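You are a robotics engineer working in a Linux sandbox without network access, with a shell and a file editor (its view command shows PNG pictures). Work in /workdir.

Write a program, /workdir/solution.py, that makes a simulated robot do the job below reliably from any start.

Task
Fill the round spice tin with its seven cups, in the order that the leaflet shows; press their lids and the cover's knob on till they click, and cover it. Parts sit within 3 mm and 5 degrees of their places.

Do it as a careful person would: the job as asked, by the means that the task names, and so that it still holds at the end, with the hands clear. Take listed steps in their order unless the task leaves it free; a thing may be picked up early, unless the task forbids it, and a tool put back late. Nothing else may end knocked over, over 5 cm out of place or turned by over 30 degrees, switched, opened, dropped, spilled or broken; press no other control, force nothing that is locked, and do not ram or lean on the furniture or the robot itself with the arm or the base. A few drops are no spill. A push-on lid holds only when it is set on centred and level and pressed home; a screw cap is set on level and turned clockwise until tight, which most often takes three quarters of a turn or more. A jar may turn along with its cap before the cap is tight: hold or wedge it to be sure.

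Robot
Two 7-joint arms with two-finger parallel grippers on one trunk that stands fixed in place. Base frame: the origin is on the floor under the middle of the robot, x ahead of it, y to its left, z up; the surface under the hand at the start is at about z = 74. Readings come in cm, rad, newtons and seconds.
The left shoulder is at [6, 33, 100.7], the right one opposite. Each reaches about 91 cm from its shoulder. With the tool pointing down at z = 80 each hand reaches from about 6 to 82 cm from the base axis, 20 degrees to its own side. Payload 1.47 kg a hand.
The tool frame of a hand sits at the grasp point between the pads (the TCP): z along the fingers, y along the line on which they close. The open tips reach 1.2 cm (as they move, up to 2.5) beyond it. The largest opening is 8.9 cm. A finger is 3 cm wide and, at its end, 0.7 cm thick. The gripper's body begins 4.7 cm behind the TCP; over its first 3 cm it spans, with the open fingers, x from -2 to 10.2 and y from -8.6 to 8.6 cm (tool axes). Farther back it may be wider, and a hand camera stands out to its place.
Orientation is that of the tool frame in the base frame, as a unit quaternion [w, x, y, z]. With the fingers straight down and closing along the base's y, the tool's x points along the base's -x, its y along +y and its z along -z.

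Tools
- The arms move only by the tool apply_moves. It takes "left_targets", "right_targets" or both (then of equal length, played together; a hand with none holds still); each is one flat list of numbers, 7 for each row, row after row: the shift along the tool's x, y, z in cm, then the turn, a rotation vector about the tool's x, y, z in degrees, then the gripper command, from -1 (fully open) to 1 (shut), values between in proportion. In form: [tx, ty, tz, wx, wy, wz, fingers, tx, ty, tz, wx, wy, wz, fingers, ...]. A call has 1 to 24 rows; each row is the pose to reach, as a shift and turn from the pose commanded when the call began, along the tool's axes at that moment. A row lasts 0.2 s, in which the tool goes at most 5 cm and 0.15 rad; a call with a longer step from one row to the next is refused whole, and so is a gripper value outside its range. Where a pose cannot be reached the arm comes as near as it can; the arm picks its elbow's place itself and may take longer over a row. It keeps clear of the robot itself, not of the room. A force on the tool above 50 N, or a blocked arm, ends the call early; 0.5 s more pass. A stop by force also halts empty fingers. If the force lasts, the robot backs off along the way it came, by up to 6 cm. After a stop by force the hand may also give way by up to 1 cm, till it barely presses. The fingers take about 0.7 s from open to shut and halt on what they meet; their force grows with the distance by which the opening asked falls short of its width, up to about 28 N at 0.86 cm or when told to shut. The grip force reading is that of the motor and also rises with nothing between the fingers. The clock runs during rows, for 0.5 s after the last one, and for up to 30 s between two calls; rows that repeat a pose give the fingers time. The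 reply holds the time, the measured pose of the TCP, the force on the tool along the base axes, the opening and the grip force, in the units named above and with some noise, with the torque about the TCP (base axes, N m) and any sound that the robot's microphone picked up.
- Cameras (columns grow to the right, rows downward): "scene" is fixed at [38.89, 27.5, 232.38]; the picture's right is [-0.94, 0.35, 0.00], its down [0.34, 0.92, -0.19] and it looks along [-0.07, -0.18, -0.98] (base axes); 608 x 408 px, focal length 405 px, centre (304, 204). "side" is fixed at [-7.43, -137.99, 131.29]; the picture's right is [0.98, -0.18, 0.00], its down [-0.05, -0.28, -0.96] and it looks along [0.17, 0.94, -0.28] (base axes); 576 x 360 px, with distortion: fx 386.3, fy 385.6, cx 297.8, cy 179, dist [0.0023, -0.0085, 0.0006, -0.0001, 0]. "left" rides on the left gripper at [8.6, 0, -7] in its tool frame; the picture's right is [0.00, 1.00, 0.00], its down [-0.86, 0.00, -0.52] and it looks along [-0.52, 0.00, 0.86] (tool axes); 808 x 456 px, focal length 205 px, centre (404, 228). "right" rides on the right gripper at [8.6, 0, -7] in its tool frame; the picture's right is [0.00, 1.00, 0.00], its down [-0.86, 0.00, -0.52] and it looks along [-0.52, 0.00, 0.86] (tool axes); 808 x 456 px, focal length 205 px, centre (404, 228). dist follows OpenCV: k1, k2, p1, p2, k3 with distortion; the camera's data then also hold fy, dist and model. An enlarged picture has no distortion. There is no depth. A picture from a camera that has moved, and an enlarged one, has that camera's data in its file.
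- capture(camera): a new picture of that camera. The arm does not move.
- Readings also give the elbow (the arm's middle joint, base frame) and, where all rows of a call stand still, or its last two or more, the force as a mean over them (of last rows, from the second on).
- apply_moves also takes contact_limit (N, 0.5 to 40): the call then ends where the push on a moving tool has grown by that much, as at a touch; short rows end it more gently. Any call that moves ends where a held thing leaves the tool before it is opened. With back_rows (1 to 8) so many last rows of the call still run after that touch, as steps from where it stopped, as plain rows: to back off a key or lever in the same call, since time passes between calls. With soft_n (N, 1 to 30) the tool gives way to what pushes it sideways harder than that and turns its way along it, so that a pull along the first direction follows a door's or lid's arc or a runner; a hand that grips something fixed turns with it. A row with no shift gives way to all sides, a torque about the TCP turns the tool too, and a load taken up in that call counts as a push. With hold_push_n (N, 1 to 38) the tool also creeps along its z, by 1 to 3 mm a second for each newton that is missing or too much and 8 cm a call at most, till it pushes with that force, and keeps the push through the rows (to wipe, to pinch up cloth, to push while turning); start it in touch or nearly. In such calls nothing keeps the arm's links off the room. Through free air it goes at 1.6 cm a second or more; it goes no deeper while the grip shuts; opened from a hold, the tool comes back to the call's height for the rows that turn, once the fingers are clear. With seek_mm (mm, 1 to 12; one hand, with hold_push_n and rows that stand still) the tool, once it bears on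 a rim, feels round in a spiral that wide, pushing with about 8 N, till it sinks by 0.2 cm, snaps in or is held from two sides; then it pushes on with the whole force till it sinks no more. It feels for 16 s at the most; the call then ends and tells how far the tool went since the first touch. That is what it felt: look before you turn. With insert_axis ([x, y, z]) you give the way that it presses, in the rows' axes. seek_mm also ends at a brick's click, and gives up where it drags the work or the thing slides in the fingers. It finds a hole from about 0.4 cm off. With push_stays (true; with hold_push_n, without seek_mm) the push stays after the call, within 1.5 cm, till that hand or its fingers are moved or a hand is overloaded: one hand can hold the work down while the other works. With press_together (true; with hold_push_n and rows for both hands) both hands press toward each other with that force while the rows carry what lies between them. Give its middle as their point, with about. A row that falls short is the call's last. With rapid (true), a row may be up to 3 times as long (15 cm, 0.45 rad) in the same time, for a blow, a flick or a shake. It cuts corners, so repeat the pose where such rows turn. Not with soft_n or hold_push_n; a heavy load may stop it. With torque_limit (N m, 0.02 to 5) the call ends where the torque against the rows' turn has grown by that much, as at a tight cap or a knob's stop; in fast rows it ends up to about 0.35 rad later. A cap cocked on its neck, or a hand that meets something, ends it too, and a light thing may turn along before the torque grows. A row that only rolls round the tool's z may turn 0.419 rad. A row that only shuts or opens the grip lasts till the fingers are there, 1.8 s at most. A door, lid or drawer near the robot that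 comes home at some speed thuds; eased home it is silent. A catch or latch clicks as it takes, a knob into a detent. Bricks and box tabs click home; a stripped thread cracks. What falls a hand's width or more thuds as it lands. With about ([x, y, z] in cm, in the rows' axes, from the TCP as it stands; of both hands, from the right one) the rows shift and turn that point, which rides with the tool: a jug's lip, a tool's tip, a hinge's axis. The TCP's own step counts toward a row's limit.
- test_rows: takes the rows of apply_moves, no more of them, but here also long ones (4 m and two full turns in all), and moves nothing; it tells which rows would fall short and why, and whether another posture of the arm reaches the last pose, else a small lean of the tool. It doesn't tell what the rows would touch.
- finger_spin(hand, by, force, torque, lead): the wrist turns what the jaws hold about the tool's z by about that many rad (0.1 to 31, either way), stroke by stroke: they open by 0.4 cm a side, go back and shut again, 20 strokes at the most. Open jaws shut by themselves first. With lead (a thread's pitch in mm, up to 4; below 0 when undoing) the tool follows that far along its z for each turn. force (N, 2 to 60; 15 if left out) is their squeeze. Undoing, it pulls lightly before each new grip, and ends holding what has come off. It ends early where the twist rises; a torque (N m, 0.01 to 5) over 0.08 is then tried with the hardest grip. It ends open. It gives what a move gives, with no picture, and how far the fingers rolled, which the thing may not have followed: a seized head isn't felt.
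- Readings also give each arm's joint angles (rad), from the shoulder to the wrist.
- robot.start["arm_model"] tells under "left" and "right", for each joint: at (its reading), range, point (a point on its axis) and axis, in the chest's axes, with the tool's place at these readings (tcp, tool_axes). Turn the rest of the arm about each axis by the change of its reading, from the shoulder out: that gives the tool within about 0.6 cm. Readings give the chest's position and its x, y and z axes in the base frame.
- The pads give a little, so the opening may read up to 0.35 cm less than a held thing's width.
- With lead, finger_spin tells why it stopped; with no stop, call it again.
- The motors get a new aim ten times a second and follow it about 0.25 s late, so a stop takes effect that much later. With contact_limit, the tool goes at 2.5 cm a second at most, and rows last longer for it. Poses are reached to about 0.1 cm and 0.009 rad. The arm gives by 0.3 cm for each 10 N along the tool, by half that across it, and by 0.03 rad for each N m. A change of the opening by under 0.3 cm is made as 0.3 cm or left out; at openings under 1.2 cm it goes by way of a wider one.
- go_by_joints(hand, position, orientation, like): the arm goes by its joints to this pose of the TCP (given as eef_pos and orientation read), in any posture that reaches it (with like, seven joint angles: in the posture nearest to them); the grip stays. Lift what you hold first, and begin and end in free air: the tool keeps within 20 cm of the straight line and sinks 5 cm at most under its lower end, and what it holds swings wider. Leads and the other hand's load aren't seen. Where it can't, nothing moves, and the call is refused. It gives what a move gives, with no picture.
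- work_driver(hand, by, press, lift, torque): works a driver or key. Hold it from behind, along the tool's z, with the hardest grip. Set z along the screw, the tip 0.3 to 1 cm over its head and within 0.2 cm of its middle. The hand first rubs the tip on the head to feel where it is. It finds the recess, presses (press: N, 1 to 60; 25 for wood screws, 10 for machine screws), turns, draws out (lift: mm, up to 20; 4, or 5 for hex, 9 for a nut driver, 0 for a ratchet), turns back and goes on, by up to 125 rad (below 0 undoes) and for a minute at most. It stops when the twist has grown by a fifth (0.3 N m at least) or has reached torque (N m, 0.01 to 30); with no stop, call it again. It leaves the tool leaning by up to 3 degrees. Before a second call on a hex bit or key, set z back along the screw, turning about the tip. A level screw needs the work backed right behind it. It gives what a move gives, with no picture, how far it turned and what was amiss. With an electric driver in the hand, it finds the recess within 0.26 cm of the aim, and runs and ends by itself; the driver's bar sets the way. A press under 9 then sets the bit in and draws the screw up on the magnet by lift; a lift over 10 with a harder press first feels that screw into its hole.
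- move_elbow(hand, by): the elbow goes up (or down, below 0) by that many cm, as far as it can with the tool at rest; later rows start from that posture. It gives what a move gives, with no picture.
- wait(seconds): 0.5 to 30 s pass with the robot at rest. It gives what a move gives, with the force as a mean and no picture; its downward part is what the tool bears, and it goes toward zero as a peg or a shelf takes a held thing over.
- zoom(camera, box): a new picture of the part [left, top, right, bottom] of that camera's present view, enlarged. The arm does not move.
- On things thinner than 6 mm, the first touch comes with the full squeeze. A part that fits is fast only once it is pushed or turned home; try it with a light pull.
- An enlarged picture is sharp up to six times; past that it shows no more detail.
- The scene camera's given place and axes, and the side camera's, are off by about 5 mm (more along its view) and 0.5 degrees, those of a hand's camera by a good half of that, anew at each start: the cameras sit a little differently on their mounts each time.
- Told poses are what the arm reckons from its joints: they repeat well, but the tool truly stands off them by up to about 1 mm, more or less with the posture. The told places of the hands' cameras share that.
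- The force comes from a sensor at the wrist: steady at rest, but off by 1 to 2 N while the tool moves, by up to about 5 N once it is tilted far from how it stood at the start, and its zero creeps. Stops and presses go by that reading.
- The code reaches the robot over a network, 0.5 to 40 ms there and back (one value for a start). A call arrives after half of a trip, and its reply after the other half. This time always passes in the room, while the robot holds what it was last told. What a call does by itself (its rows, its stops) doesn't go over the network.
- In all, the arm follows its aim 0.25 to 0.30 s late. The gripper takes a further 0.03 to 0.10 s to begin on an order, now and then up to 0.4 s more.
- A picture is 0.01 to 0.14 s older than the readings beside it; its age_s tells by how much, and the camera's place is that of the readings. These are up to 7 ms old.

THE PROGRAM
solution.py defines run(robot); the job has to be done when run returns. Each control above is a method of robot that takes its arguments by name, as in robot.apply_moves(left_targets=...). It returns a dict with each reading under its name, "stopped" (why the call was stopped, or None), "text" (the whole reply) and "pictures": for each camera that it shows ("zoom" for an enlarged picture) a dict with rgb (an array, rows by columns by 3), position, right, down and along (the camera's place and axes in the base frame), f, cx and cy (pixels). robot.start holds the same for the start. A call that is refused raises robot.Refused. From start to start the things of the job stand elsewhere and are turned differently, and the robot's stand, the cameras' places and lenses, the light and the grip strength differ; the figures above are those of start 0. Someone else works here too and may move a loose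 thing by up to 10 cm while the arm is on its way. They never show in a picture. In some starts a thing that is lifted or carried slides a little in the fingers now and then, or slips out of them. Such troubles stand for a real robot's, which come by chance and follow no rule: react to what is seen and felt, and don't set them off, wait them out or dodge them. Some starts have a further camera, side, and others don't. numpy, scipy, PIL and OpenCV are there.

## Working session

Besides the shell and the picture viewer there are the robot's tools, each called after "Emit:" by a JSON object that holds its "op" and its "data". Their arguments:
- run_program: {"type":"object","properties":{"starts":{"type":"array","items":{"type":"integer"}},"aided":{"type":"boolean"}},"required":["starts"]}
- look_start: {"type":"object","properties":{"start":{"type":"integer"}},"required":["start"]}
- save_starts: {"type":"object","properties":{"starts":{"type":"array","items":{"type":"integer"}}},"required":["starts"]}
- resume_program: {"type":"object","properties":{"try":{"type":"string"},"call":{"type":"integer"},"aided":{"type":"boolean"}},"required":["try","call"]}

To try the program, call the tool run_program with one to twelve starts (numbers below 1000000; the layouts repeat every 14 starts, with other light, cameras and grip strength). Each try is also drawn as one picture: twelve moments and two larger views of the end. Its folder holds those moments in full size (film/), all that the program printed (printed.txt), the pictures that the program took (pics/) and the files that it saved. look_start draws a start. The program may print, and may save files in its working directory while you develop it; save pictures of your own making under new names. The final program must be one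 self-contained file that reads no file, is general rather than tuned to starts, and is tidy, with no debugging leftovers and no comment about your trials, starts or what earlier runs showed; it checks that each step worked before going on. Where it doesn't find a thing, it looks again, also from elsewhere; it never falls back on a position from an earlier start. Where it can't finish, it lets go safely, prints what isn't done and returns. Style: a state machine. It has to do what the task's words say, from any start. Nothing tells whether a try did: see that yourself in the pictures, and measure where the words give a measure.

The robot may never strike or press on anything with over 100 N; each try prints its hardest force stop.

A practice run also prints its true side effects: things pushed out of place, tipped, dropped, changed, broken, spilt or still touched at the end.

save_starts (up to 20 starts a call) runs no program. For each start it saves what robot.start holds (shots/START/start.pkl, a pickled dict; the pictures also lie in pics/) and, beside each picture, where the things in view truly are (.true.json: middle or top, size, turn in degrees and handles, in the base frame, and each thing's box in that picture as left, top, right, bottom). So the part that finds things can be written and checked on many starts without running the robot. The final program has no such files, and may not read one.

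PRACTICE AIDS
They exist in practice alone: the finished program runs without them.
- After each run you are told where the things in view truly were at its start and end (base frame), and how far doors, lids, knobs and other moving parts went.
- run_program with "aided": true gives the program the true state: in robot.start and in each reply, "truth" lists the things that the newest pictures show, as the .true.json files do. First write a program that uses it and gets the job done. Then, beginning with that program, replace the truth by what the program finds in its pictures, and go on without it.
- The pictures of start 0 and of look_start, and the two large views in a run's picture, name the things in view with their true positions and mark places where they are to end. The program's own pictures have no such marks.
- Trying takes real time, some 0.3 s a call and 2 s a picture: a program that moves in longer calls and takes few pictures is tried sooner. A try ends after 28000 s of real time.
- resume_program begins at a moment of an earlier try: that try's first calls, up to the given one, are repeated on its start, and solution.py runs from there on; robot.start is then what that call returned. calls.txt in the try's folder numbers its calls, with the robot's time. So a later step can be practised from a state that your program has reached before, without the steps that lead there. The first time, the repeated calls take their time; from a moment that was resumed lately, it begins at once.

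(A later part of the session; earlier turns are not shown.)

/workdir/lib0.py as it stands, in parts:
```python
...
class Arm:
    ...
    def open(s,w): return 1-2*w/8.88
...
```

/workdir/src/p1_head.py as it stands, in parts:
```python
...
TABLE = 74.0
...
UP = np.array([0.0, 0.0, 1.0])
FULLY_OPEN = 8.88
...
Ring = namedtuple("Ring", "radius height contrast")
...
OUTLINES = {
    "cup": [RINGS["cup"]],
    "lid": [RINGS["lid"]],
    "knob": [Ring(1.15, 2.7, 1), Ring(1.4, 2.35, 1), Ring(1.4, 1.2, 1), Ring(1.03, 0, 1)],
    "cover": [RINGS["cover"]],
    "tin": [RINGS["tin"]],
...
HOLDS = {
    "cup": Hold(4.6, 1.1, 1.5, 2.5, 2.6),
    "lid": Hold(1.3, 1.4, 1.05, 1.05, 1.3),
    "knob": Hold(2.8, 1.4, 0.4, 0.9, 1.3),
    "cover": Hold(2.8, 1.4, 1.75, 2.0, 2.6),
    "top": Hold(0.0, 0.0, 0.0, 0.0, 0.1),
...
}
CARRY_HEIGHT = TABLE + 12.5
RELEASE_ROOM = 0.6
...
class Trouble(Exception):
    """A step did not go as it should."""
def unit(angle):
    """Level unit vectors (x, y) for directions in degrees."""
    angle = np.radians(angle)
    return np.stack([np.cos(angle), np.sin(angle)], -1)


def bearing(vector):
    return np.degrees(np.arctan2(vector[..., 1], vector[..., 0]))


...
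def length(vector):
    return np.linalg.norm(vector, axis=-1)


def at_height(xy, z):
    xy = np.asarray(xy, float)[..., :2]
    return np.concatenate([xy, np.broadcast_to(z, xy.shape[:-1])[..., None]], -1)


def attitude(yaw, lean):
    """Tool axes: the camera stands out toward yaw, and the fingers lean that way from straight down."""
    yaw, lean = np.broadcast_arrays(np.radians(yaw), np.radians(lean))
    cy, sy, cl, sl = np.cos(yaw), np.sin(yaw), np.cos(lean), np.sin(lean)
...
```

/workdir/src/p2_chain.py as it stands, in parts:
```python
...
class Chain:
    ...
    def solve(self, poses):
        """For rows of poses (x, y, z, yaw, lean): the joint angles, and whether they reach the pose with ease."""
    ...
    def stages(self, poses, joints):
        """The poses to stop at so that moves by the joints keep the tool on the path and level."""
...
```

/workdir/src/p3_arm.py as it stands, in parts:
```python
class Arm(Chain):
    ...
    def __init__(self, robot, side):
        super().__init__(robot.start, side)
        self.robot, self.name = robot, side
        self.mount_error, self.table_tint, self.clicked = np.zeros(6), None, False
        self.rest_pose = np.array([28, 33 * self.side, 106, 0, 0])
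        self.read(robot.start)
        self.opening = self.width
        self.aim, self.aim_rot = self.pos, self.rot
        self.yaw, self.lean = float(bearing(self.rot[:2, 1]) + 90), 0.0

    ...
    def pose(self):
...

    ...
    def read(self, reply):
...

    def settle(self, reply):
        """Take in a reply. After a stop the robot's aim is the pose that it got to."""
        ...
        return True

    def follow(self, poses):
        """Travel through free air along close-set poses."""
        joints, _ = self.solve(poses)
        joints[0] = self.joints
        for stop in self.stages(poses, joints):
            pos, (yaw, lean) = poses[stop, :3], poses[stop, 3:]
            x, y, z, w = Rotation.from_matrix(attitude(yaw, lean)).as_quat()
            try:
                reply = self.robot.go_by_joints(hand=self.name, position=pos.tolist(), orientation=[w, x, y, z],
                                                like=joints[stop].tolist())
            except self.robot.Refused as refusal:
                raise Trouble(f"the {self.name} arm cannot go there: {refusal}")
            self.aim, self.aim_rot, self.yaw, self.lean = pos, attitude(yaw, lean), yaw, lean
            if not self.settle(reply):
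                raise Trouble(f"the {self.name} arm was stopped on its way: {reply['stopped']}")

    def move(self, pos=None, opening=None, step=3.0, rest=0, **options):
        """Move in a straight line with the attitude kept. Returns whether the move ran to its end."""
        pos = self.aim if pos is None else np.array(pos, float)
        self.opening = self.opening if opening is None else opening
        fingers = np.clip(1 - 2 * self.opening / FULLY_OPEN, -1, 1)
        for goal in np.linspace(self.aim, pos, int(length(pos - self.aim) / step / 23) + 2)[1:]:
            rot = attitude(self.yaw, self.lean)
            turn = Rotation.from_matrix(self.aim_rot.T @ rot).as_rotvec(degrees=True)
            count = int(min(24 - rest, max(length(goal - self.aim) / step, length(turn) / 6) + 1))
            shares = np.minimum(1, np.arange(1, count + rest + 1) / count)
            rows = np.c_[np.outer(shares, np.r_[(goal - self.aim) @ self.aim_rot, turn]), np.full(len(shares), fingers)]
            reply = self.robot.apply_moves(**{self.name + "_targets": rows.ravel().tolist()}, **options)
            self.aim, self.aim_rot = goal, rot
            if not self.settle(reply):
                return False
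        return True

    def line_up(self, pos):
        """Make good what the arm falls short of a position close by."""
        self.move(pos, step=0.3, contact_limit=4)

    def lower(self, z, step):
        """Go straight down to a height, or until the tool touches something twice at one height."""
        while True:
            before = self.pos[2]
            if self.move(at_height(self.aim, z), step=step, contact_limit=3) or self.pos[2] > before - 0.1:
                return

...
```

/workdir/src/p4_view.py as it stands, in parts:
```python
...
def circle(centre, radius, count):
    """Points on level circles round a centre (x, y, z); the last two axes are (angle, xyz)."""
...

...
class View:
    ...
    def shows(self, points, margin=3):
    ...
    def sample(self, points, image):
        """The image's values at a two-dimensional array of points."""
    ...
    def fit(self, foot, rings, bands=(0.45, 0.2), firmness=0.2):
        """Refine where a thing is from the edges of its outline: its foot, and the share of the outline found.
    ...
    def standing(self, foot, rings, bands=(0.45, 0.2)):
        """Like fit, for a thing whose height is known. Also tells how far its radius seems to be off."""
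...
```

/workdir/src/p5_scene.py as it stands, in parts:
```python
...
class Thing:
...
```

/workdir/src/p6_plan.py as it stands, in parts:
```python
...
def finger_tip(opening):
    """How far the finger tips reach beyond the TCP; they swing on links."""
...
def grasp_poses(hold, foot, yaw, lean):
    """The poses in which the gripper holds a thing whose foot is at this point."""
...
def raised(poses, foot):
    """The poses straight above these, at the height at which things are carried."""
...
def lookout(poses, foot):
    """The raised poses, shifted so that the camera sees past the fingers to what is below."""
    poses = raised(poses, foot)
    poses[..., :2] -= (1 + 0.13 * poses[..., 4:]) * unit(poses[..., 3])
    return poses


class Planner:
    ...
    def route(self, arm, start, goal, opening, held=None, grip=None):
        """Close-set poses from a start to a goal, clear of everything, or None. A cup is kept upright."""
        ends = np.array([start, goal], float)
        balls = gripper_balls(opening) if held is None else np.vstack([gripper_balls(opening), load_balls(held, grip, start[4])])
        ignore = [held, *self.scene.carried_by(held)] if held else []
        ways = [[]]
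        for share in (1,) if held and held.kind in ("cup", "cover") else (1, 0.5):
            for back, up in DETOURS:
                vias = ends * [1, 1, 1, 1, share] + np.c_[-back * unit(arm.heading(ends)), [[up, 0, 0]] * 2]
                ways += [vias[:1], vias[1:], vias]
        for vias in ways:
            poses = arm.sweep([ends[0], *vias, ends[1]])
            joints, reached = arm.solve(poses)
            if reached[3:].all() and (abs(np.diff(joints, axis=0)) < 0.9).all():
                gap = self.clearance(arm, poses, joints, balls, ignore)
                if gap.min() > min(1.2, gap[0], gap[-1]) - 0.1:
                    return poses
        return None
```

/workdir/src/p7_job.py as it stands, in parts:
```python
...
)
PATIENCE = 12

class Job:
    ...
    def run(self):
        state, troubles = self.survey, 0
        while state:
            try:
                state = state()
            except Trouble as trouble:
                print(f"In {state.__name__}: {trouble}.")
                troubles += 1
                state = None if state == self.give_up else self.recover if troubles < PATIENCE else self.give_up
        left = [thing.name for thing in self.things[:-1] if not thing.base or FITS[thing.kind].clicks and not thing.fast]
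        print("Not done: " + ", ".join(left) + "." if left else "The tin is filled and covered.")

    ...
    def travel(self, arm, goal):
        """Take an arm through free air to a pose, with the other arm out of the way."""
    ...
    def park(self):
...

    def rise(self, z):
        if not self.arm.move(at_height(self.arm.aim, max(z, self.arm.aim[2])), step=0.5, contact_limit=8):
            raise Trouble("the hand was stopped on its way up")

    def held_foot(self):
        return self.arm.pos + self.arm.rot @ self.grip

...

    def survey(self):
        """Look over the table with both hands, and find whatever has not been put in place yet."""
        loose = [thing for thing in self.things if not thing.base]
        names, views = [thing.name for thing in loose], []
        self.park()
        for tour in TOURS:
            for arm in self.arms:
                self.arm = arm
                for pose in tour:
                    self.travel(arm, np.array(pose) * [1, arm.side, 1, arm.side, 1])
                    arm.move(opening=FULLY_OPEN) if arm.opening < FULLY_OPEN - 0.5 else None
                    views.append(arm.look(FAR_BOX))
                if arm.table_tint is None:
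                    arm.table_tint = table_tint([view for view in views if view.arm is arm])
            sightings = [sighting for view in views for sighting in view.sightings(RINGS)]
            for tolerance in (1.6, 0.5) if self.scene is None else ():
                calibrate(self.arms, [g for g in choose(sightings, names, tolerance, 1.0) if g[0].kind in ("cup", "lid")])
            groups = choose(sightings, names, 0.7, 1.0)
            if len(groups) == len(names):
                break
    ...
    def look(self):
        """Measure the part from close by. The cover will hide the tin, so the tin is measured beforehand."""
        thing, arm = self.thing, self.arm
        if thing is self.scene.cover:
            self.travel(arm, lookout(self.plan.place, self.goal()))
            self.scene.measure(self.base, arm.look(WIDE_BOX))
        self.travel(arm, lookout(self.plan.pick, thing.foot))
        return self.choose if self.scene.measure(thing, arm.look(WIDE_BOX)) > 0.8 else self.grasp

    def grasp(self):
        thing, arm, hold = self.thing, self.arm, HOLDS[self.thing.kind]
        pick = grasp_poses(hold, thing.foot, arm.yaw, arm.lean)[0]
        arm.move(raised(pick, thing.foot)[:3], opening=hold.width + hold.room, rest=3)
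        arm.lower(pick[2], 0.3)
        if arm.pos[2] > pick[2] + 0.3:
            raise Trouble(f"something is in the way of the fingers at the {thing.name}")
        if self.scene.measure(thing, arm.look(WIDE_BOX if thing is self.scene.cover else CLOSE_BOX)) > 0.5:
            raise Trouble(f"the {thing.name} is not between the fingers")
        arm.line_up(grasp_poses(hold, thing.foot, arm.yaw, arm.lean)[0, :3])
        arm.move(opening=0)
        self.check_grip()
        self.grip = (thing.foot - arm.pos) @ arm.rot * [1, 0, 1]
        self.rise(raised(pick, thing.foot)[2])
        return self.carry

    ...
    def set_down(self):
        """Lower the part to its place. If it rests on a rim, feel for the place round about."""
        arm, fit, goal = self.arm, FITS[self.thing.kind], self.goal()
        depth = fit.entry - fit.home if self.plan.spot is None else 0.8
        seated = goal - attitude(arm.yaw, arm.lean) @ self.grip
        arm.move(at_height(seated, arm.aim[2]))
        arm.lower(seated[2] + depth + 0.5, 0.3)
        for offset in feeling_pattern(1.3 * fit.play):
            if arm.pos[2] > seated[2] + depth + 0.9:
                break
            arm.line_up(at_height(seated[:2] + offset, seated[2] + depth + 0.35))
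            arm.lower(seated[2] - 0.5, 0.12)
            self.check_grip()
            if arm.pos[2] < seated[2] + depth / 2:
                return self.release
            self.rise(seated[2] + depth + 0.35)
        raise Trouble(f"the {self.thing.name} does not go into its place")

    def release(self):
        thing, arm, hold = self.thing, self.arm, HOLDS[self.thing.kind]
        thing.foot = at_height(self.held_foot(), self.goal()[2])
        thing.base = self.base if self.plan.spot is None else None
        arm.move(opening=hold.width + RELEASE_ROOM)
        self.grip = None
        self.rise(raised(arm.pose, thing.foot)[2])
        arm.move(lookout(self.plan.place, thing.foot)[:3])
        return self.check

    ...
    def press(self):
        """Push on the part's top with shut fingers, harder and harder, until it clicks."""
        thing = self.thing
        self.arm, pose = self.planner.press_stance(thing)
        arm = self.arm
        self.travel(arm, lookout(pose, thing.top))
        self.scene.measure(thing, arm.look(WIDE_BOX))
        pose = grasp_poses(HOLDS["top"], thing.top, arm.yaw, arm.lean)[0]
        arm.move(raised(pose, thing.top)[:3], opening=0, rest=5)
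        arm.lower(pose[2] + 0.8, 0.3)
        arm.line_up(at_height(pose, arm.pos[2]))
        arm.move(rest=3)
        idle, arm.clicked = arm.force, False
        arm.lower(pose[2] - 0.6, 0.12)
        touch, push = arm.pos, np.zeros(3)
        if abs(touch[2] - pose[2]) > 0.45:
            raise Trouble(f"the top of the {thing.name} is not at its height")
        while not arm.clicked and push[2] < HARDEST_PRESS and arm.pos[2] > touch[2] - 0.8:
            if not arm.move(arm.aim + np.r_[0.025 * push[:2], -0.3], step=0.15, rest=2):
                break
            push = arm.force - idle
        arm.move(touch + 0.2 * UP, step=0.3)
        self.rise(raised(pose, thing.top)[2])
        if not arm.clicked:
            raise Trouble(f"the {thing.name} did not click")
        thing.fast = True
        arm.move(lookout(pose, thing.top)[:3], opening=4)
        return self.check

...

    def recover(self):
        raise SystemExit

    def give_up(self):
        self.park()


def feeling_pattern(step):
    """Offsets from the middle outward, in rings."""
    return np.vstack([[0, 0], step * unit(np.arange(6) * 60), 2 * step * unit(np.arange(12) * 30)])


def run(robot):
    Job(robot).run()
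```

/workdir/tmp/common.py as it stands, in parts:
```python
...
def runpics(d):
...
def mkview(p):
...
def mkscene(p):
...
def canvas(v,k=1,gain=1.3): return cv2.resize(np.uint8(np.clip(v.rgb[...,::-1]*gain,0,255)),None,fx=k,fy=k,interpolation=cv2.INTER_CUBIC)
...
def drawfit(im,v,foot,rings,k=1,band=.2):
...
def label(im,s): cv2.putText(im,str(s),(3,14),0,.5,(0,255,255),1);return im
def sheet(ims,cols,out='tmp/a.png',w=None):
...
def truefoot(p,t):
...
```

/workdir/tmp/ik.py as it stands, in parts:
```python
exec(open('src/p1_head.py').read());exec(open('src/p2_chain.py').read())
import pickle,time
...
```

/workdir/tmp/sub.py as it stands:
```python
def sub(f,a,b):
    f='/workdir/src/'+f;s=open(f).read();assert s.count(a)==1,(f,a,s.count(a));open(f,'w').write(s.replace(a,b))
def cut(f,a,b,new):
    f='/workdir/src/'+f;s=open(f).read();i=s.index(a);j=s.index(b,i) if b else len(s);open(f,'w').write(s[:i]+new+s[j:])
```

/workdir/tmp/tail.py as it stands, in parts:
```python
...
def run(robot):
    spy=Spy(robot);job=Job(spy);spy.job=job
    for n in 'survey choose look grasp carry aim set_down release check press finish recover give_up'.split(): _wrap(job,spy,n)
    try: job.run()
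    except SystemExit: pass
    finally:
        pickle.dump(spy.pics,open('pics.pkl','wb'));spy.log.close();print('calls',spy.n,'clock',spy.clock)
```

```bash
cd /workdir; python3 - <<'E'
exec(open('/workdir/tmp/sub.py').read())
sub('p1_head.py','CARRY_HEIGHT = TABLE + 12.5','CARRY_HEIGHT = TABLE + 9.5')
sub('p6_plan.py','(1 + 0.13 * poses[..., 4:])','(2 + 0.11 * poses[..., 4:])')
sub('p6_plan.py','reached[3:].all()','reached[1:].all()')
cut('p3_arm.py','    def follow(','    def move(','''    def go(self, pose):
        """Go to a pose by the joints."""
        pos, (yaw, lean) = np.array(pose[:3], float), pose[3:]
        x, y, z, w = Rotation.from_matrix(attitude(yaw, lean)).as_quat()
        try:
            reply = self.robot.go_by_joints(hand=self.name, position=pos.tolist(), orientation=[w, x, y, z],
                                            like=self.solve(pose)[0][0].tolist())
        except self.robot.Refused as refusal:
            raise Trouble(f"the {self.name} arm cannot go there: {refusal}")
        self.aim, self.aim_rot, self.yaw, self.lean = pos, attitude(yaw, lean), yaw, lean
        if not self.settle(reply):
            self.yaw, self.lean = yaw_and_lean(self.rot)
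            raise Trouble(f"the {self.name} arm was {reply['stopped']}")

    def follow(self, poses):
        """Travel through free air along close-set poses."""
        joints, _ = self.solve(poses)
        joints[0] = self.joints
        for stop in self.stages(poses, joints):
            self.go(poses[stop])

''')
cut('p3_arm.py','    def line_up(','    def lower(','')
sub('p3_arm.py','self.yaw, self.lean = float(bearing(self.rot[:2, 1]) + 90), 0.0','self.yaw, self.lean = yaw_and_lean(self.rot)')
sub('p3_arm.py','pos=None, opening=None, step=3.0','pos=None, opening=None, step=2.0')
open('/workdir/src/p1_head.py','a').write('''

def yaw_and_lean(rot):
    return bearing(rot[:2, 1]) + 90, bearing(np.array([-rot[2, 2], rot[2, 0]]))
''')
cut('p7_job.py','    def rise(','    def held_foot','''    def rise(self):
        """Go straight up until the finger tips, and what they hold, are at the height for carrying."""
        arm = self.arm
        lowest = self.held_foot() if self.grip is not None else arm.pos + finger_tip(arm.width) * arm.rot[:, 2] - 1.3 * UP
        if lowest[2] < CARRY_HEIGHT - 0.3 and not arm.move(arm.aim + (CARRY_HEIGHT - lowest[2]) * UP):
            raise Trouble("the hand was stopped on its way up")

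''')
sub('p7_job.py','self.rise(raised(pick, thing.foot)[2])','self.rise()')
sub('p7_job.py','self.rise(raised(arm.pose, thing.foot)[2])','self.rise()')
sub('p7_job.py','self.rise(raised(pose, thing.top)[2])','self.rise()')
sub('p7_job.py','self.rise(seated[2] + depth + 0.35)','arm.move(at_height(arm.aim, seated[2] + depth + 0.35))')
sub('p7_job.py','arm.line_up(grasp_poses(hold, thing.foot, arm.yaw, arm.lean)[0, :3])','arm.move(grasp_poses(hold, thing.foot, arm.yaw, arm.lean)[0, :3], step=0.2, contact_limit=4)')
sub('p7_job.py','arm.line_up(at_height(seated[:2] + offset, seated[2] + depth + 0.35))','arm.move(at_height(seated[:2] + offset, seated[2] + depth + 0.35), step=0.2, contact_limit=4)')
sub('p7_job.py','''        arm.line_up(at_height(pose, arm.pos[2]))
''','')
sub('p7_job.py','''                    arm.move(opening=FULLY_OPEN) if arm.opening < FULLY_OPEN - 0.5 else None
''','''                    if arm.opening < FULLY_OPEN - 0.5:
                        arm.move(opening=FULLY_OPEN)
''')
sub('p7_job.py','state, troubles = self.survey, 0','state, troubles = self.begin, 0')
sub('p7_job.py','''    def survey(self):''','''    def begin(self):
        """Turn the hands so that their cameras face outward."""
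        for self.arm in self.arms:
            self.arm.go([38, 22 * self.arm.side, 108, 0, 0])
        return self.survey

    def survey(self):''')
sub('p7_job.py','''        self.park()
        for tour''','''        for tour''')
cut('p7_job.py','    def recover(','def feeling_pattern','''    def recover(self):
        """Put back what is still held, and draw the hand up."""
        arm = self.arm
        if self.grip is not None and arm.width > HOLDS[self.thing.kind].width / 2:
            self.rise()
            self.travel(arm, raised(self.plan.pick, self.thing.foot))
            arm.lower(self.plan.pick[2] - 0.8, 0.2)
            if arm.pos[2] > self.plan.pick[2] + 1.5:
                raise Trouble(f"the {self.thing.name} cannot be put back")
        self.let_go()
        return self.survey

    def give_up(self):
        if self.grip is not None:
            self.arm.lower(self.arm.pos[2] - self.held_foot()[2] + TABLE - 0.5, 0.2)
        self.let_go()
        self.park()


''')
sub('p7_job.py','''    def held_foot(self):''','''    def let_go(self):
        if self.arm.opening == 0:
            self.arm.move(opening=self.arm.width + RELEASE_ROOM)
        self.grip = None
        self.rise()

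    def held_foot(self):''')
sub('p7_job.py','''        arm.move(opening=hold.width + RELEASE_ROOM)
        self.grip = None
        self.rise()
''','''        self.let_go()
''')
sub('p7_job.py','thing, arm, hold = self.thing, self.arm, HOLDS[self.thing.kind]\n        thing.foot = at','thing, arm = self.thing, self.arm\n        thing.foot = at')
sub('p7_job.py','PATIENCE = 12','PATIENCE = 6')
E
sed -i "s/'survey choose/'begin survey choose/" tmp/tail.py; sh tmp/build.sh; sh tmp/plan.sh
```

```text
0 46 tin [65.  2.] t lid[ 92 -24] r40/7/21 Pl0 | knob[ 76 -16] l40/21/-21 Pl0
1 46 tin [67. -1.] t maso[ 89 -38] r32/0/22->[48. -2.] l0/0/-63 | knob[ 87 -30] r48/36/29->[50.  0.] l6/0/0 Pl6
2 40 tin [59.  4.] t chil[ 91 -16] r40/0/14->[42.  8.] r0/0/49 | knob[ 89 -30] r40/21/7 Pl0
3 41 tin [59.  7.] t knob[ 43 -35] r40/44/14 Pl0
4 35 tin [64. 13.] t cumi[80  4] l-25/-140/28 | lid[78 -5] r25/0/0 Pl0 | lid[ 92 -24] r48/-28/21 Pl0
5 36 tin [60. 18.] t chil[ 83 -18] r18/0/21->[40. -8.] r0/0/42 | lid[62 58] l-18/-112/0 Pl0 | knob[77 10] l-18/-140/-21 Pl0
6 27 tin [62. 32.] t lid[80 18] l-18/-140/0 Pl0 | knob[87  8] l48/36/-14 Pl0
7 44 tin [60. 10.] t lid[75 -5] l32/-21/-21 Pl0 | lid[58 49] l-12/-112/0 Pl0 | knob[ 87 -18] r32/21/22->[48. -2.] l0/14/0 Pl0
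8 38 tin [59. 12.] t maso[ 31 -16] l-12/140/105 | knob[ 87 -22] r25/0/21->[48. -2.] l0/0/0 Pl0
9 33 tin [62. 14.] t lid[55 52] l-12/-98/0 Pl0
10 41 tin [63. 18.]  chil[78 10] l25/-28/-92 | maso[ 81 -13] r18/0/21->[45.  5.] l0/0/98 | lid[ 72 -16] l32/0/-21 Pl0 | lid[58 56] l-12/-105/0 Pl0
11 41 tin [60.  8.]  lid[75  0] l32/-21/-21 Pl0 | knob[ 75 -17] l40/-14/-22 Pl0
12 33 tin [64. 10.]  maso[ 62 -21] r0/-21/0->[45. -5.] l0/0/-70 | lid[81 -7] r32/49/7 Pl0 | lid[ 91 -19] r40/0/21 Pl0 | knob[ 44 -25] l25/-43/-21 Pl0
13 26 tin [59. 20.]  lid[80 -5] r25/0/0 Pl0 | lid[56 61] l-32/-112/-7 Pl0
```

Emit:
{"op": "run_program", "data": {"starts": [0,3,5,9], "aided": true}}

```text
start 0: the program ran to its end; ended at 1261 s after 904 calls; force stops 0; side effects: none; picture: runs/013_start0/film.png
truly, at the start (base frame, cm): turmeric cup middle [49.8, 9.3, 76.0], turned 69.0 degrees; chilli powder cup middle [79.5, -31.6, 76.0], turned 130.0 degrees; urad dal cup middle [47.4, -14.9, 76.0], turned -18.0 degrees; mustard seed cup middle [48.1, -7.6, 76.0], turned 92.0 degrees; masoor dal cup middle [61.7, -30.0, 76.0], turned 100.0 degrees; cardamom cup middle [34.7, -10.8, 76.0], turned -34.0 degrees; cumin cup middle [48.3, 0.2, 76.0], turned 101.0 degrees; big steel cover middle [71.0, 25.7, 75.2], turned 87.0 degrees; window cup lid middle [53.9, 17.6, 75.0], turned -72.0 degrees; window cup lid middle [41.6, 15.5, 75.0], turned 76.0 degrees; window cup lid middle [53.8, 30.5, 75.0], turned 179.0 degrees; window cup lid middle [91.5, -23.9, 75.0], turned -48.0 degrees; window cup lid middle [63.1, -22.3, 75.0], turned -81.0 degrees; window cup lid middle [71.2, -23.0, 75.0], turned -25.0 degrees; window cup lid middle [62.6, -11.9, 75.0], turned -179.0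 degrees; black cover knob middle [76.0, -16.4, 75.4], turned -174.0 degrees
truly, at the end (base frame, cm): turmeric cup middle [64.8, 2.6, 76.4], turned 48.0 degrees; chilli powder cup middle [64.6, -3.4, 76.4], turned -149.0 degrees; urad dal cup middle [70.1, -0.4, 76.4], turned -11.0 degrees; mustard seed cup middle [70.3, 5.8, 76.4], turned 169.0 degrees; masoor dal cup middle [64.9, 8.8, 76.4], turned 132.0 degrees; cardamom cup middle [59.6, 5.9, 76.4], turned -19.0 degrees; cumin cup middle [59.5, -0.2, 76.4], turned 79.0 degrees; big steel cover middle [71.0, 25.7, 75.2], turned 87.0 degrees; window cup lid middle [64.8, 2.6, 78.8], turned -75.0 degrees; window cup lid middle [41.6, 15.5, 75.0], turned 76.0 degrees; window cup lid middle [53.8, 30.5, 75.0], turned 179.0 degrees; window cup lid middle [91.5, -23.9, 75.0], turned -48.0 degrees; window cup lid middle [63.1, -22.3, 75.0], turned -81.0 degrees; window cup lid middle [71.2, -23.0, 75.0], turned -25.0 degrees; window cup lid middle [62.6, -11.9, 75.0], turned -179.0 degrees; black cover knob middle [76.0, -16.4, 75.4], turned -174.0 degrees
[call 366] In set_down: the lid does not go into its place.
[call 430] In aim: the turmeric is not to be seen where it was.
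[call 491] In aim: the turmeric is not to be seen where it was.
[call 631] In set_down: the lid does not go into its place.
[call 767] In set_down: the lid does not go into its place.
[call 896] In set_down: the lid does not go into its place.
Not done: lid, lid, lid, lid, lid, lid, lid, knob, cover.
calls 904 clock 1261.4

start 3: the program ran to its end; ended at 1332 s after 976 calls; force stops 0; side effects: none; picture: runs/013_start3/film.png
truly, at the start (base frame, cm): turmeric cup middle [78.1, -28.3, 76.0], turned -154.0 degrees; chilli powder cup middle [62.4, -8.1, 76.0], turned 109.0 degrees; urad dal cup middle [49.5, -20.4, 76.0], turned -18.0 degrees; mustard seed cup middle [38.1, 9.8, 76.0], turned -6.0 degrees; masoor dal cup middle [50.9, -27.7, 76.0], turned -88.0 degrees; cardamom cup middle [65.2, -28.2, 76.0], turned 77.0 degrees; cumin cup middle [37.1, -26.8, 76.0], turned -112.0 degrees; big steel cover middle [64.4, 30.3, 75.2], turned 90.0 degrees; window cup lid middle [49.2, 26.2, 75.0], turned 112.0 degrees; window cup lid middle [36.2, 22.8, 75.0], turned 180.0 degrees; window cup lid middle [32.3, 31.9, 75.0], turned -89.0 degrees; window cup lid middle [42.9, -8.3, 75.0], turned 150.0 degrees; window cup lid middle [51.6, -11.3, 75.0], turned -78.0 degrees; window cup lid middle [71.5, -8.8, 75.0], turned 66.0 degrees; window cup lid middle [68.8, -20.9, 75.0], turned -177.0 degrees; black cover knob middle [43.4, -34.6, 75.4], turned -126.0 degrees
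truly, at the end (base frame, cm): turmeric cup middle [58.3, 6.6, 76.4], turned -156.0 degrees; chilli powder cup middle [58.2, 0.6, 76.4], turned 44.0 degrees; urad dal cup middle [63.7, 3.8, 76.4], turned -106.0 degrees; mustard seed cup middle [63.8, 9.9, 76.4], turned 58.0 degrees; masoor dal cup middle [58.4, 12.9, 76.4], turned 2.0 degrees; cardamom cup middle [53.0, 9.9, 76.4], turned 52.0 degrees; cumin cup middle [53.0, 3.8, 76.4], turned -103.0 degrees; big steel cover middle [64.4, 30.3, 75.2], turned 90.0 degrees; window cup lid middle [58.3, 6.7, 78.8], turned 99.0 degrees; window cup lid middle [36.2, 22.8, 75.0], turned 180.0 degrees; window cup lid middle [32.3, 31.9, 75.0], turned -89.0 degrees; window cup lid middle [42.9, -8.3, 75.0], turned 150.0 degrees; window cup lid middle [51.6, -11.3, 75.0], turned -78.0 degrees; window cup lid middle [71.5, -8.8, 75.0], turned 66.0 degrees; window cup lid middle [68.8, -20.9, 75.0], turned -177.0 degrees; black cover knob middle [43.4, -34.6, 75.4], turned -126.0 degrees
187 heard thud
[call 187] In grasp: the hand was stopped on its way up.
[call 439] In set_down: the lid does not go into its place.
[call 576] In set_down: the lid does not go into its place.
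[call 709] In set_down: the lid does not go into its place.
[call 836] In set_down: the lid does not go into its place.
[call 968] In set_down: the lid does not go into its place.
Not done: lid, lid, lid, lid, lid, lid, lid, knob, cover.
calls 976 clock 1331.6

start 5: the program ran to its end; ended at 1508 s after 1102 calls; force stops 0; side effects: none; picture: runs/013_start5/film.png
truly, at the start (base frame, cm): turmeric cup middle [74.2, -14.3, 76.0], turned 116.0 degrees; chilli powder cup middle [82.8, -17.7, 76.0], turned -45.0 degrees; urad dal cup middle [35.4, -9.5, 76.0], turned 133.0 degrees; mustard seed cup middle [45.3, 9.5, 76.0], turned 100.0 degrees; masoor dal cup middle [37.2, 3.4, 76.0], turned 143.0 degrees; cardamom cup middle [58.4, 3.6, 76.0], turned 78.0 degrees; cumin cup middle [55.2, -16.7, 76.0], turned 155.0 degrees; big steel cover middle [67.7, 39.2, 75.2], turned 89.0 degrees; window cup lid middle [62.0, 57.4, 75.0], turned 138.0 degrees; window cup lid middle [50.9, 34.2, 75.0], turned 92.0 degrees; window cup lid middle [34.8, 43.0, 75.0], turned -1.0 degrees; window cup lid middle [73.7, -0.6, 75.0], turned -31.0 degrees; window cup lid middle [44.7, -15.1, 75.0], turned 92.0 degrees; window cup lid middle [47.2, -0.9, 75.0], turned 37.0 degrees; window cup lid middle [55.8, -8.6, 75.0], turned 113.0 degrees; black cover knob middle [76.8, 9.9, 75.4], turned 19.0 degrees
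truly, at the end (base frame, cm): turmeric cup middle [60.0, 17.6, 76.4], turned 106.0 degrees; chilli powder cup middle [59.7, 11.4, 76.4], turned 40.0 degrees; urad dal cup middle [65.1, 14.5, 76.4], turned 144.0 degrees; mustard seed cup middle [65.5, 20.7, 76.4], turned 102.0 degrees; masoor dal cup middle [60.3, 23.8, 76.4], turned 94.0 degrees; cardamom cup middle [54.9, 21.2, 76.4], turned 101.0 degrees; cumin cup middle [54.6, 15.0, 76.4], turned 125.0 degrees; big steel cover middle [67.7, 39.2, 75.2], turned 89.0 degrees; window cup lid middle [62.0, 57.4, 75.0], turned 138.0 degrees; window cup lid middle [51.0, 34.4, 75.0], turned 92.0 degrees; window cup lid middle [34.8, 43.0, 75.0], turned -1.0 degrees; window cup lid middle [60.0, 17.6, 78.8], turned -31.0 degrees; window cup lid middle [44.7, -15.1, 75.0], turned 92.0 degrees; window cup lid middle [47.2, -0.9, 75.0], turned 37.0 degrees; window cup lid middle [55.8, -8.6, 75.0], turned 113.0 degrees; black cover knob middle [76.8, 9.9, 75.4], turned 19.0 degrees
[call 88] In grasp: the mustard is not to be seen where it was.
[call 519] In set_down: the lid does not go into its place.
[call 665] In set_down: the lid does not go into its place.
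[call 809] In set_down: the lid does not go into its place.
[call 950] In set_down: the lid does not go into its place.
[call 1095] In set_down: the lid does not go into its place.
Not done: lid, lid, lid, lid, lid, lid, lid, knob, cover.
calls 1102 clock 1508.0

start 9: the program ran to its end; ended at 1673 s after 1217 calls; force stops 0; side effects: none; picture: runs/013_start9/film.png
truly, at the start (base frame, cm): turmeric cup middle [39.7, 16.1, 76.0], turned 155.0 degrees; chilli powder cup middle [67.1, -1.1, 76.0], turned 98.0 degrees; urad dal cup middle [45.0, -10.4, 76.0], turned -31.0 degrees; mustard seed cup middle [44.2, -0.2, 76.0], turned -12.0 degrees; masoor dal cup middle [55.6, -18.6, 76.0], turned -90.0 degrees; cardamom cup middle [70.6, -22.1, 76.0], turned -82.0 degrees; cumin cup middle [35.0, -5.7, 76.0], turned 7.0 degrees; big steel cover middle [69.5, 42.6, 75.2], turned 86.0 degrees; window cup lid middle [47.8, 36.8, 75.0], turned 85.0 degrees; window cup lid middle [55.4, 52.1, 75.0], turned 3.0 degrees; window cup lid middle [40.0, 26.1, 75.0], turned -2.0 degrees; window cup lid middle [80.8, -19.7, 75.0], turned 179.0 degrees; window cup lid middle [55.9, -8.2, 75.0], turned -127.0 degrees; window cup lid middle [65.0, -9.1, 75.0], turned 58.0 degrees; window cup lid middle [75.1, -10.4, 75.0], turned 72.0 degrees; black cover knob middle [58.5, -0.2, 75.4], turned 82.0 degrees
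truly, at the end (base frame, cm): turmeric cup middle [61.4, 14.2, 76.4], turned 139.0 degrees; chilli powder cup middle [61.0, 8.1, 76.4], turned 128.0 degrees; urad dal cup middle [66.6, 10.7, 76.4], turned -48.0 degrees; mustard seed cup middle [66.8, 17.1, 76.4], turned 57.0 degrees; masoor dal cup middle [61.5, 20.3, 76.4], turned -135.0 degrees; cardamom cup middle [56.2, 17.5, 76.4], turned -130.0 degrees; cumin cup middle [55.8, 11.4, 76.4], turned -19.0 degrees; big steel cover middle [69.5, 42.6, 75.2], turned 86.0 degrees; window cup lid middle [47.8, 36.8, 75.0], turned 85.0 degrees; window cup lid middle [55.4, 52.1, 75.0], turned 3.0 degrees; window cup lid middle [40.0, 26.1, 75.0], turned -2.0 degrees; window cup lid middle [61.4, 14.2, 78.7], turned -154.0 degrees; window cup lid middle [66.6, 10.7, 78.8], turned -97.0 degrees; window cup lid middle [66.8, 17.1, 78.7], turned 93.0 degrees; window cup lid middle [75.1, -10.4, 75.0], turned 72.0 degrees; black cover knob middle [58.5, -0.2, 75.4], turned 82.0 degrees
220 heard thud
[call 220] In carry: the right arm was stopped (right hand): the held thing left the tool; the commanded pose is now the measured one.
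[call 502] In set_down: the lid does not go into its place.
[call 649] In set_down: the lid does not go into its place.
[call 794] In set_down: the lid does not go into its place.
[call 1070] In set_down: the lid does not go into its place.
[call 1209] In set_down: the lid does not go into its place.
Not done: lid, lid, lid, lid, lid, knob, cover.
calls 1217 clock 1673.1
```

```bash
cd /workdir; python3 - <<'E'
import re
L=open('runs/013_start0/log.txt').read().split('\n')
i=next(k for k,l in enumerate(L) if l.startswith('== look lid'))
for l in L[i:i+62]:
    if 'miss' not in l: print(re.sub(r' q .*?(stopped in row \d+|$).*',r' \1',l)[:130])
E
grep -A400 -m1 '== set_down lid' runs/013_start0/log.txt | grep stopped | awk '{print $5,$6,$7}' | head -40 | tr '\n' ' '
```

```text
== look lid [53.88 17.62 74.  ]
290 456.1 go_by l [52.02, 18.21, 87.01] f [-0.1, -0.4, 0.2] tq [0.07, 0.01, 0.0] w 5.2 
291 zoom left [107, 0, 701, 335]
== grasp lid [53.88 17.63 74.  ]
292 457.5 apply l [53.91, 17.65, 87.01] f [-0.3, -0.3, 0.3] tq [0.06, -0.02, 0.01] w 2.69 
293 461.3 apply l [53.87, 17.59, 82.29] f [-0.1, -0.4, 0.1] tq [0.08, 0.0, 0.0] w 2.69 
294 465.0 apply l [53.89, 17.65, 77.55] f [-0.2, -0.4, 0.1] tq [0.06, -0.01, 0.01] w 2.69 
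295 zoom left [244, 140, 564, 320]
296 465.9 apply l [53.89, 17.63, 77.56] f [-0.2, -0.3, 0.1] tq [0.06, -0.01, 0.01] w 2.69 
297 466.8 apply l [53.89, 17.64, 77.56] f [-0.2, -0.4, 0.2] tq [0.07, 0.0, 0.01] w 1.29 
298 468.4 apply l [53.85, 17.56, 87.05] f [-0.1, -0.4, -0.1] tq [0.07, 0.0, 0.0] w 1.29 
== carry lid [53.85 17.6  74.  ]
299 470.8 go_by l [63.28, 3.29, 87.17] f [-0.2, -0.3, 0.0] tq [0.06, -0.02, 0.0] w 1.29 
== aim lid [53.85 17.6  74.  ]
300 zoom left [107, 0, 701, 335]
301 zoom left [244, 140, 564, 320]
== set_down lid [53.85 17.6  74.  ]
302 471.7 apply l [64.79, 2.65, 87.04] f [-0.1, -0.2, -0.1] tq [0.04, -0.01, 0.0] w 1.29 
303 475.8 apply l [64.85, 2.58, 82.0] f [-0.3, -0.2, 0.1] tq [0.05, -0.03, 0.01] w 1.29 
304 477.3 apply l [64.89, 2.57, 81.97] f [-0.7, -0.2, 3.4] tq [0.05, -0.03, 0.0] w 1.29 
305 478.7 apply l [64.86, 2.55, 81.9] f [0.0, -0.4, 0.0] tq [0.07, 0.01, 0.01] w 1.29 stopped in row 4
306 479.5 apply l [64.84, 2.6, 81.93] f [0.1, -0.3, 0.4] tq [0.06, 0.01, 0.01] w 1.29 
307 480.2 apply l [64.99, 2.66, 81.93] f [-0.5, -0.6, 2.4] tq [0.01, -0.02, -0.01] w 1.29 
308 481.7 apply l [65.01, 2.7, 81.93] f [-0.2, -0.5, 1.1] tq [0.03, -0.06, -0.01] w 1.29 stopped in row 5
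309 482.4 apply l [65.01, 2.67, 81.94] f [-0.8, -0.5, 2.5] tq [0.02, -0.04, -0.02] w 1.29 
310 483.2 apply l [64.92, 2.72, 81.95] f [0.3, -0.9, 2.5] tq [0.01, -0.08, 0.02] w 1.29 
311 484.4 apply l [64.91, 2.71, 81.94] f [-0.2, 0.0, 1.3] tq [0.03, -0.05, 0.02] w 1.29 stopped in row 3
312 485.1 apply l [64.91, 2.7, 81.93] f [-0.6, -0.2, 2.2] tq [0.02, -0.05, 0.0] w 1.29 
313 485.9 apply l [64.8, 2.73, 81.93] f [0.6, -0.5, 2.5] tq [-0.04, -0.06, 0.03] w 1.29 
314 487.1 apply l [64.8, 2.71, 81.94] f [-0.4, -0.3, 1.3] tq [0.06, 0.01, 0.0] w 1.29 stopped in row 4
315 487.9 apply l [64.81, 2.69, 81.93] f [-0.4, -0.4, 2.2] tq [0.04, 0.01, 0.0] w 1.29 
316 488.6 apply l [64.69, 2.69, 81.94] f [0.5, 0.1, 2.6] tq [0.05, -0.06, 0.02] w 1.29 
317 489.8 apply l [64.71, 2.67, 81.95] f [-0.5, -0.1, 1.5] tq [0.07, -0.03, 0.0] w 1.29 stopped in row 3
318 490.6 apply l [64.7, 2.66, 81.95] f [0.0, -0.6, 1.8] tq [0.03, -0.02, 0.0] w 1.29 
319 491.3 apply l [64.77, 2.56, 81.95] f [-1.0, 0.3, 3.1] tq [0.03, -0.02, 0.0] w 1.29 
320 492.6 apply l [64.78, 2.55, 81.95] f [-0.5, -0.1, 1.4] tq [0.03, 0.01, -0.01] w 1.29 stopped in row 4
[64.86, 2.55, 81.9] [65.01, 2.7, 81.93] [64.91, 2.71, 81.94] [64.8, 2.71, 81.94] [64.71, 2.67, 81.95] [64.78, 2.55, 81.95] [64.94, 2.5, 81.9] [65.12, 2.57, 81.45] [65.14, 2.56, 81.44] [65.06, 2.65, 81.49] [65.08, 2.66, 81.48] [65.04, 2.79, 81.92] [64.91, 3.14, 81.98] [64.71, 2.69, 81.94] [64.63, 2.81, 81.94] [64.61, 2.55, 81.95] [64.64, 2.55, 81.94] [64.72, 2.37, 81.92] [64.89, 2.38, 81.83] [64.91, 2.39, 81.45] [64.9, 2.39, 81.45] [64.96, 2.35, 81.44] [64.98, 2.35, 81.44] [65.05, 2.55, 81.45] [65.05, 2.55, 81.45] [53.97, 17.65, 77.58] [53.84, 17.6, 77.56] [53.9, 17.6, 77.53] [53.89, 17.58, 77.53] [53.92, 17.57, 77.53] [53.95, 17.58, 77.52] 
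```

```bash
cd /workdir; cat > tmp/e2.py <<'E'
exec(open('tmp/common.py').read())
ims=[]
for d,calls in (('013_start0',(295,300,301,430)),('013_start5',(88,)),('013_start9',None)):
    P=runpics(d)
    if calls is None: calls=[p['call'] for p in P if p['state']=='aim' and p['things'][p['thing']][0]=='lid'][:4]
    for p in P:
        if p['call'] not in calls: continue
        v=mkview(p);sc=mkscene(p);im=canvas(v);t=sc.things[p['thing']];b=sc.things[p['base']]
        if p['state']=='aim' and p['box'][1]==0: t=b;foot=t.foot
        elif p['state']=='aim': foot=p['pos']+p['rot']@p['grip']
        else: foot=t.foot
        print(p['call'],t.name,foot,truefoot(p,Thing(t.kind,t.name,foot)),v.standing(foot,OUTLINES[t.kind],(.8,.35,.2)),v.fit(foot,OUTLINES[t.kind],firmness=3))
        drawfit(im,v,foot,OUTLINES[t.kind],band=.45)
        ims.append(label(im,(p['call'],p['state'],p['lean'])))
sheet(ims,3,w=640)
E
python3 tmp/e2.py
```

```text
295 lid [53.88 17.63 74.  ] [53.9 17.6 74. ] (array([53.85, 17.6 , 74.  ]), np.float64(0.6388888888888888), np.float64(0.09238878763070146)) (array([54.21, 17.48, 74.43]), np.float64(0.6666666666666666))
300 turmeric [65.12  2.4  74.4 ] [65.2  2.4 74.4] (array([65.19,  2.42, 74.4 ]), np.float64(0.9722222222222222), np.float64(-0.10093709914621098)) (array([64.93,  2.56, 73.67]), np.float64(0.9583333333333334))
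301 lid [63.26  3.31 83.61] [63.3  3.2 83.6] (array([63.43,  3.07, 83.61]), np.float64(0.5694444444444444), np.float64(-0.14250009794203833)) (array([63.61,  3.1 , 84.07]), np.float64(0.7083333333333334))
430 turmeric [65.09  2.37 74.4 ] [65.1  2.5 74.4] (array([65.45,  2.32, 74.4 ]), np.float64(0.5138888888888888), np.float64(0.2674277669634054)) (array([64.77,  2.67, 73.67]), np.float64(0.9444444444444444))
88 mustard [45.33  9.61 74.  ] [51.3  6.8 74. ] (array([45.82,  9.33, 74.  ]), np.float64(0.20833333333333334), np.float64(0.34656327517133934)) (array([46.55,  8.87, 75.11]), np.float64(0.20833333333333334))
423 turmeric [61.54 14.18 74.4 ] [61.6 14.1 74.4] (array([61.63, 14.12, 74.4 ]), np.float64(0.8888888888888888), np.float64(-0.12227311174995519)) (array([61.4 , 14.22, 73.47]), np.float64(0.8611111111111112))
424 lid [58.99 14.98 83.52] [59.  14.9 83.5] (array([59.  , 14.96, 83.52]), np.float64(0.6666666666666666), np.float64(0.08570275704972806)) (array([59.3 , 14.85, 83.97]), np.float64(0.6805555555555556))
568 turmeric [61.5  14.17 74.4 ] [61.5 14.1 74.4] (array([61.54, 14.12, 74.4 ]), np.float64(0.9861111111111112), np.float64(-0.14157052176812587)) (array([61.26, 14.23, 73.29]), np.float64(0.9861111111111112))
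569 lid [58.95 15.06 83.43] [59.  15.  83.4] (array([58.92, 15.01, 83.43]), np.float64(0.6527777777777778), np.float64(0.08854452232602315)) (array([59.23, 14.9 , 83.9 ]), np.float64(0.6527777777777778))
```

View /workdir/tmp/a.png

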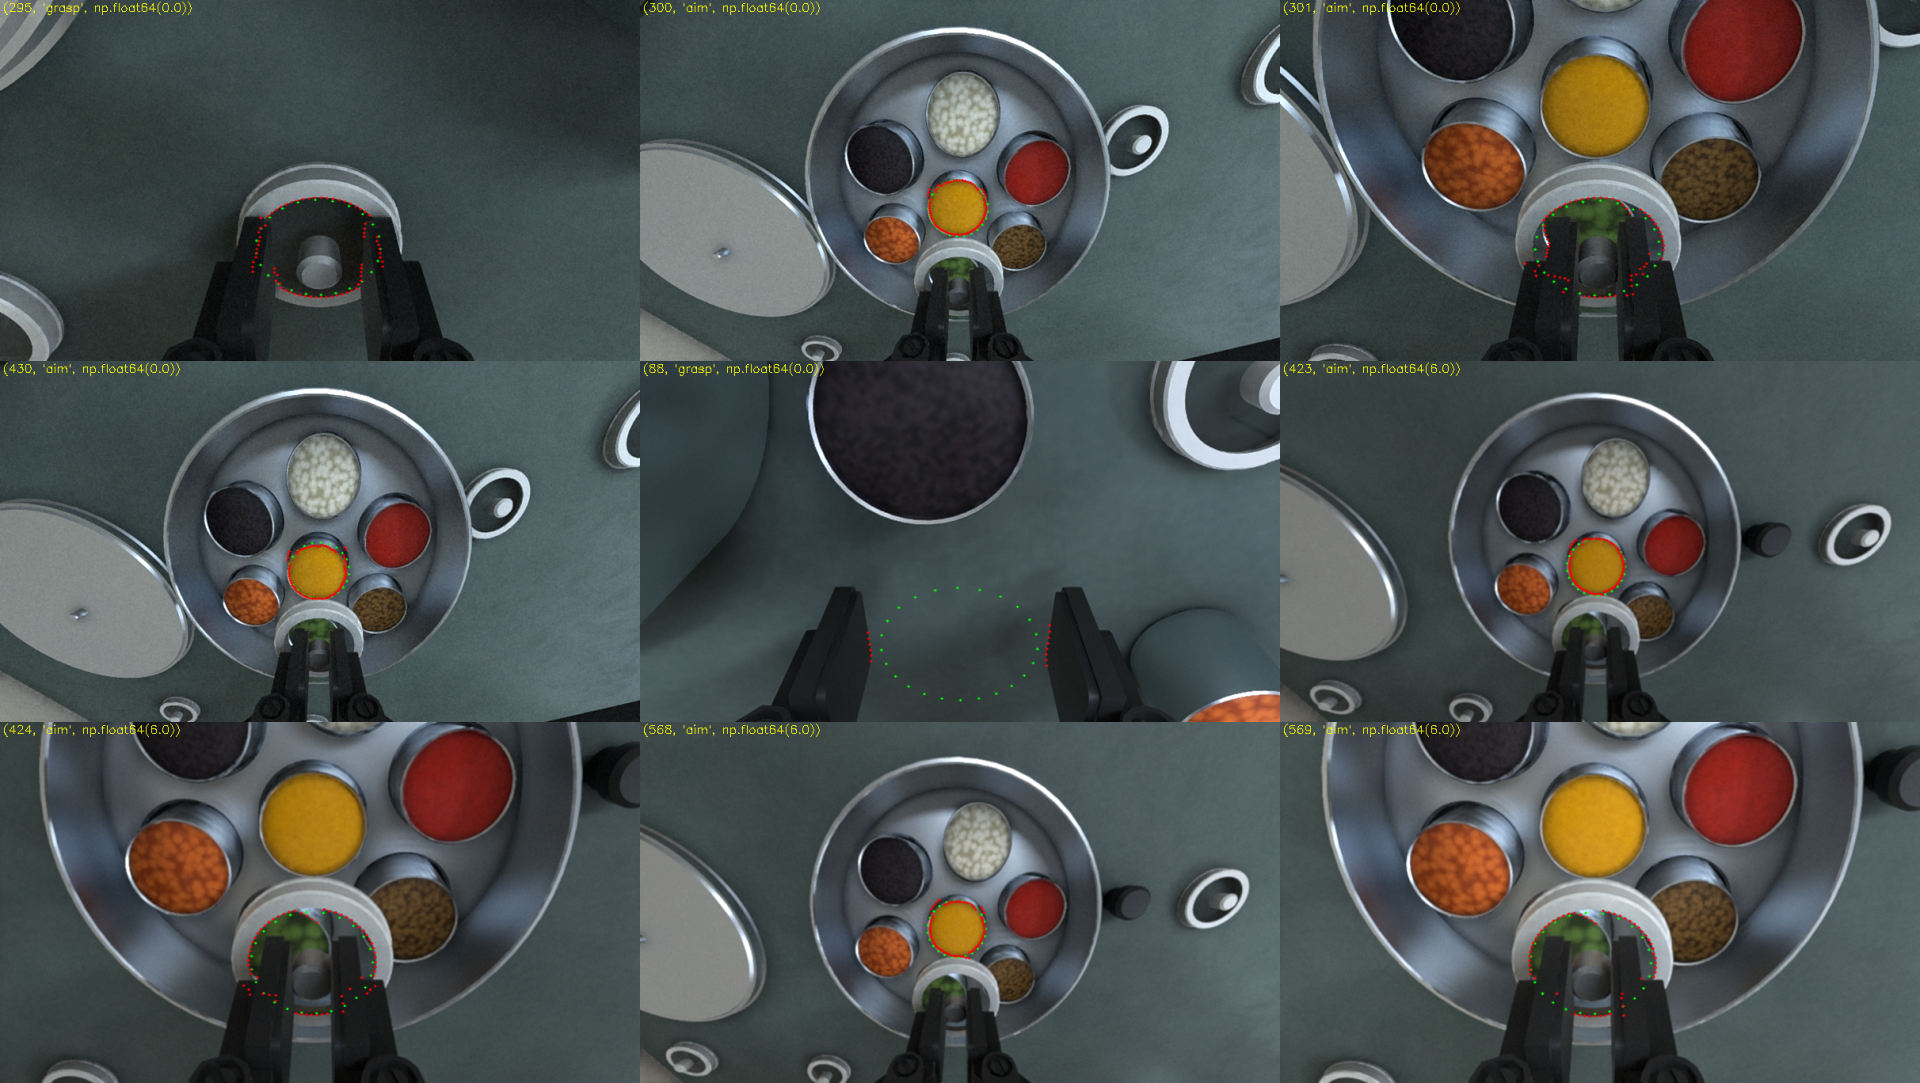

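```bash
cd /workdir; cat > tmp/e3.py <<'E'
exec(open('tmp/common.py').read())
def polar(v,c,r0,r1,H=160):
    rr=np.linspace(r0,r1,H);a0=bearing((v.told_place-c)[:2]);ang=a0+np.arange(-180,180,1.5)
    pts=c+rr[:,None,None]*at_height(unit(ang),0.)
    im=np.uint8(np.clip(v.sample(pts,v.rgb.astype(np.float32))[...,::-1]*1.5,0,255)).copy()
    for r in np.arange(np.ceil(r0*10),r1*10)/10:
        y=int(round((r-r0)/(r1-r0)*(H-1)));cv2.line(im,(0,y),(8 if round(r*10)%5 else 20,y),(0,255,0),1)
    return im
ims=[]
for d in ('013_start0','013_start9'):
    P=runpics(d);seen=set()
    for p in P:
        if p['state']=='aim' and p['box'][1]>0 and p['things'][p['thing']][0]=='lid':
            v=mkview(p);sc=mkscene(p)
            for t in sc.things[:7]:
                if not v.shows(circle(t.foot+4*UP,2.3,12)).all() or t.name in seen or length(t.xy-sc.things[p['base']].xy)>6.5 or (t.foot-p['pos'])@p['rot'][:,0]<0:continue
                f,sh,ex=v.standing(truefoot(p,t),[Ring(2.18,4.0,0)],(.2,.12));seen.add(t.name)
                ims.append(label(polar(v,f+4*UP,1.8,2.6),(t.name,round(float(ex),2))))
    n=0
    for p in P:
        if p['things'][p['thing'] or 0][0]=='lid' and p['state'] in('look','grasp') and n<4:
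            v=mkview(p);t=mkscene(p).things[p['thing']];f,sh,ex=v.standing(t.foot,[Ring(1.99,.9,1)],(.2,.12));n+=1
            ims.append(label(polar(v,f+.9*UP,1.6,3.4),(p['state'],round(float(ex),2))))
sheet(ims,6)
E
python3 tmp/e3.py
```

```text
(no output)
```

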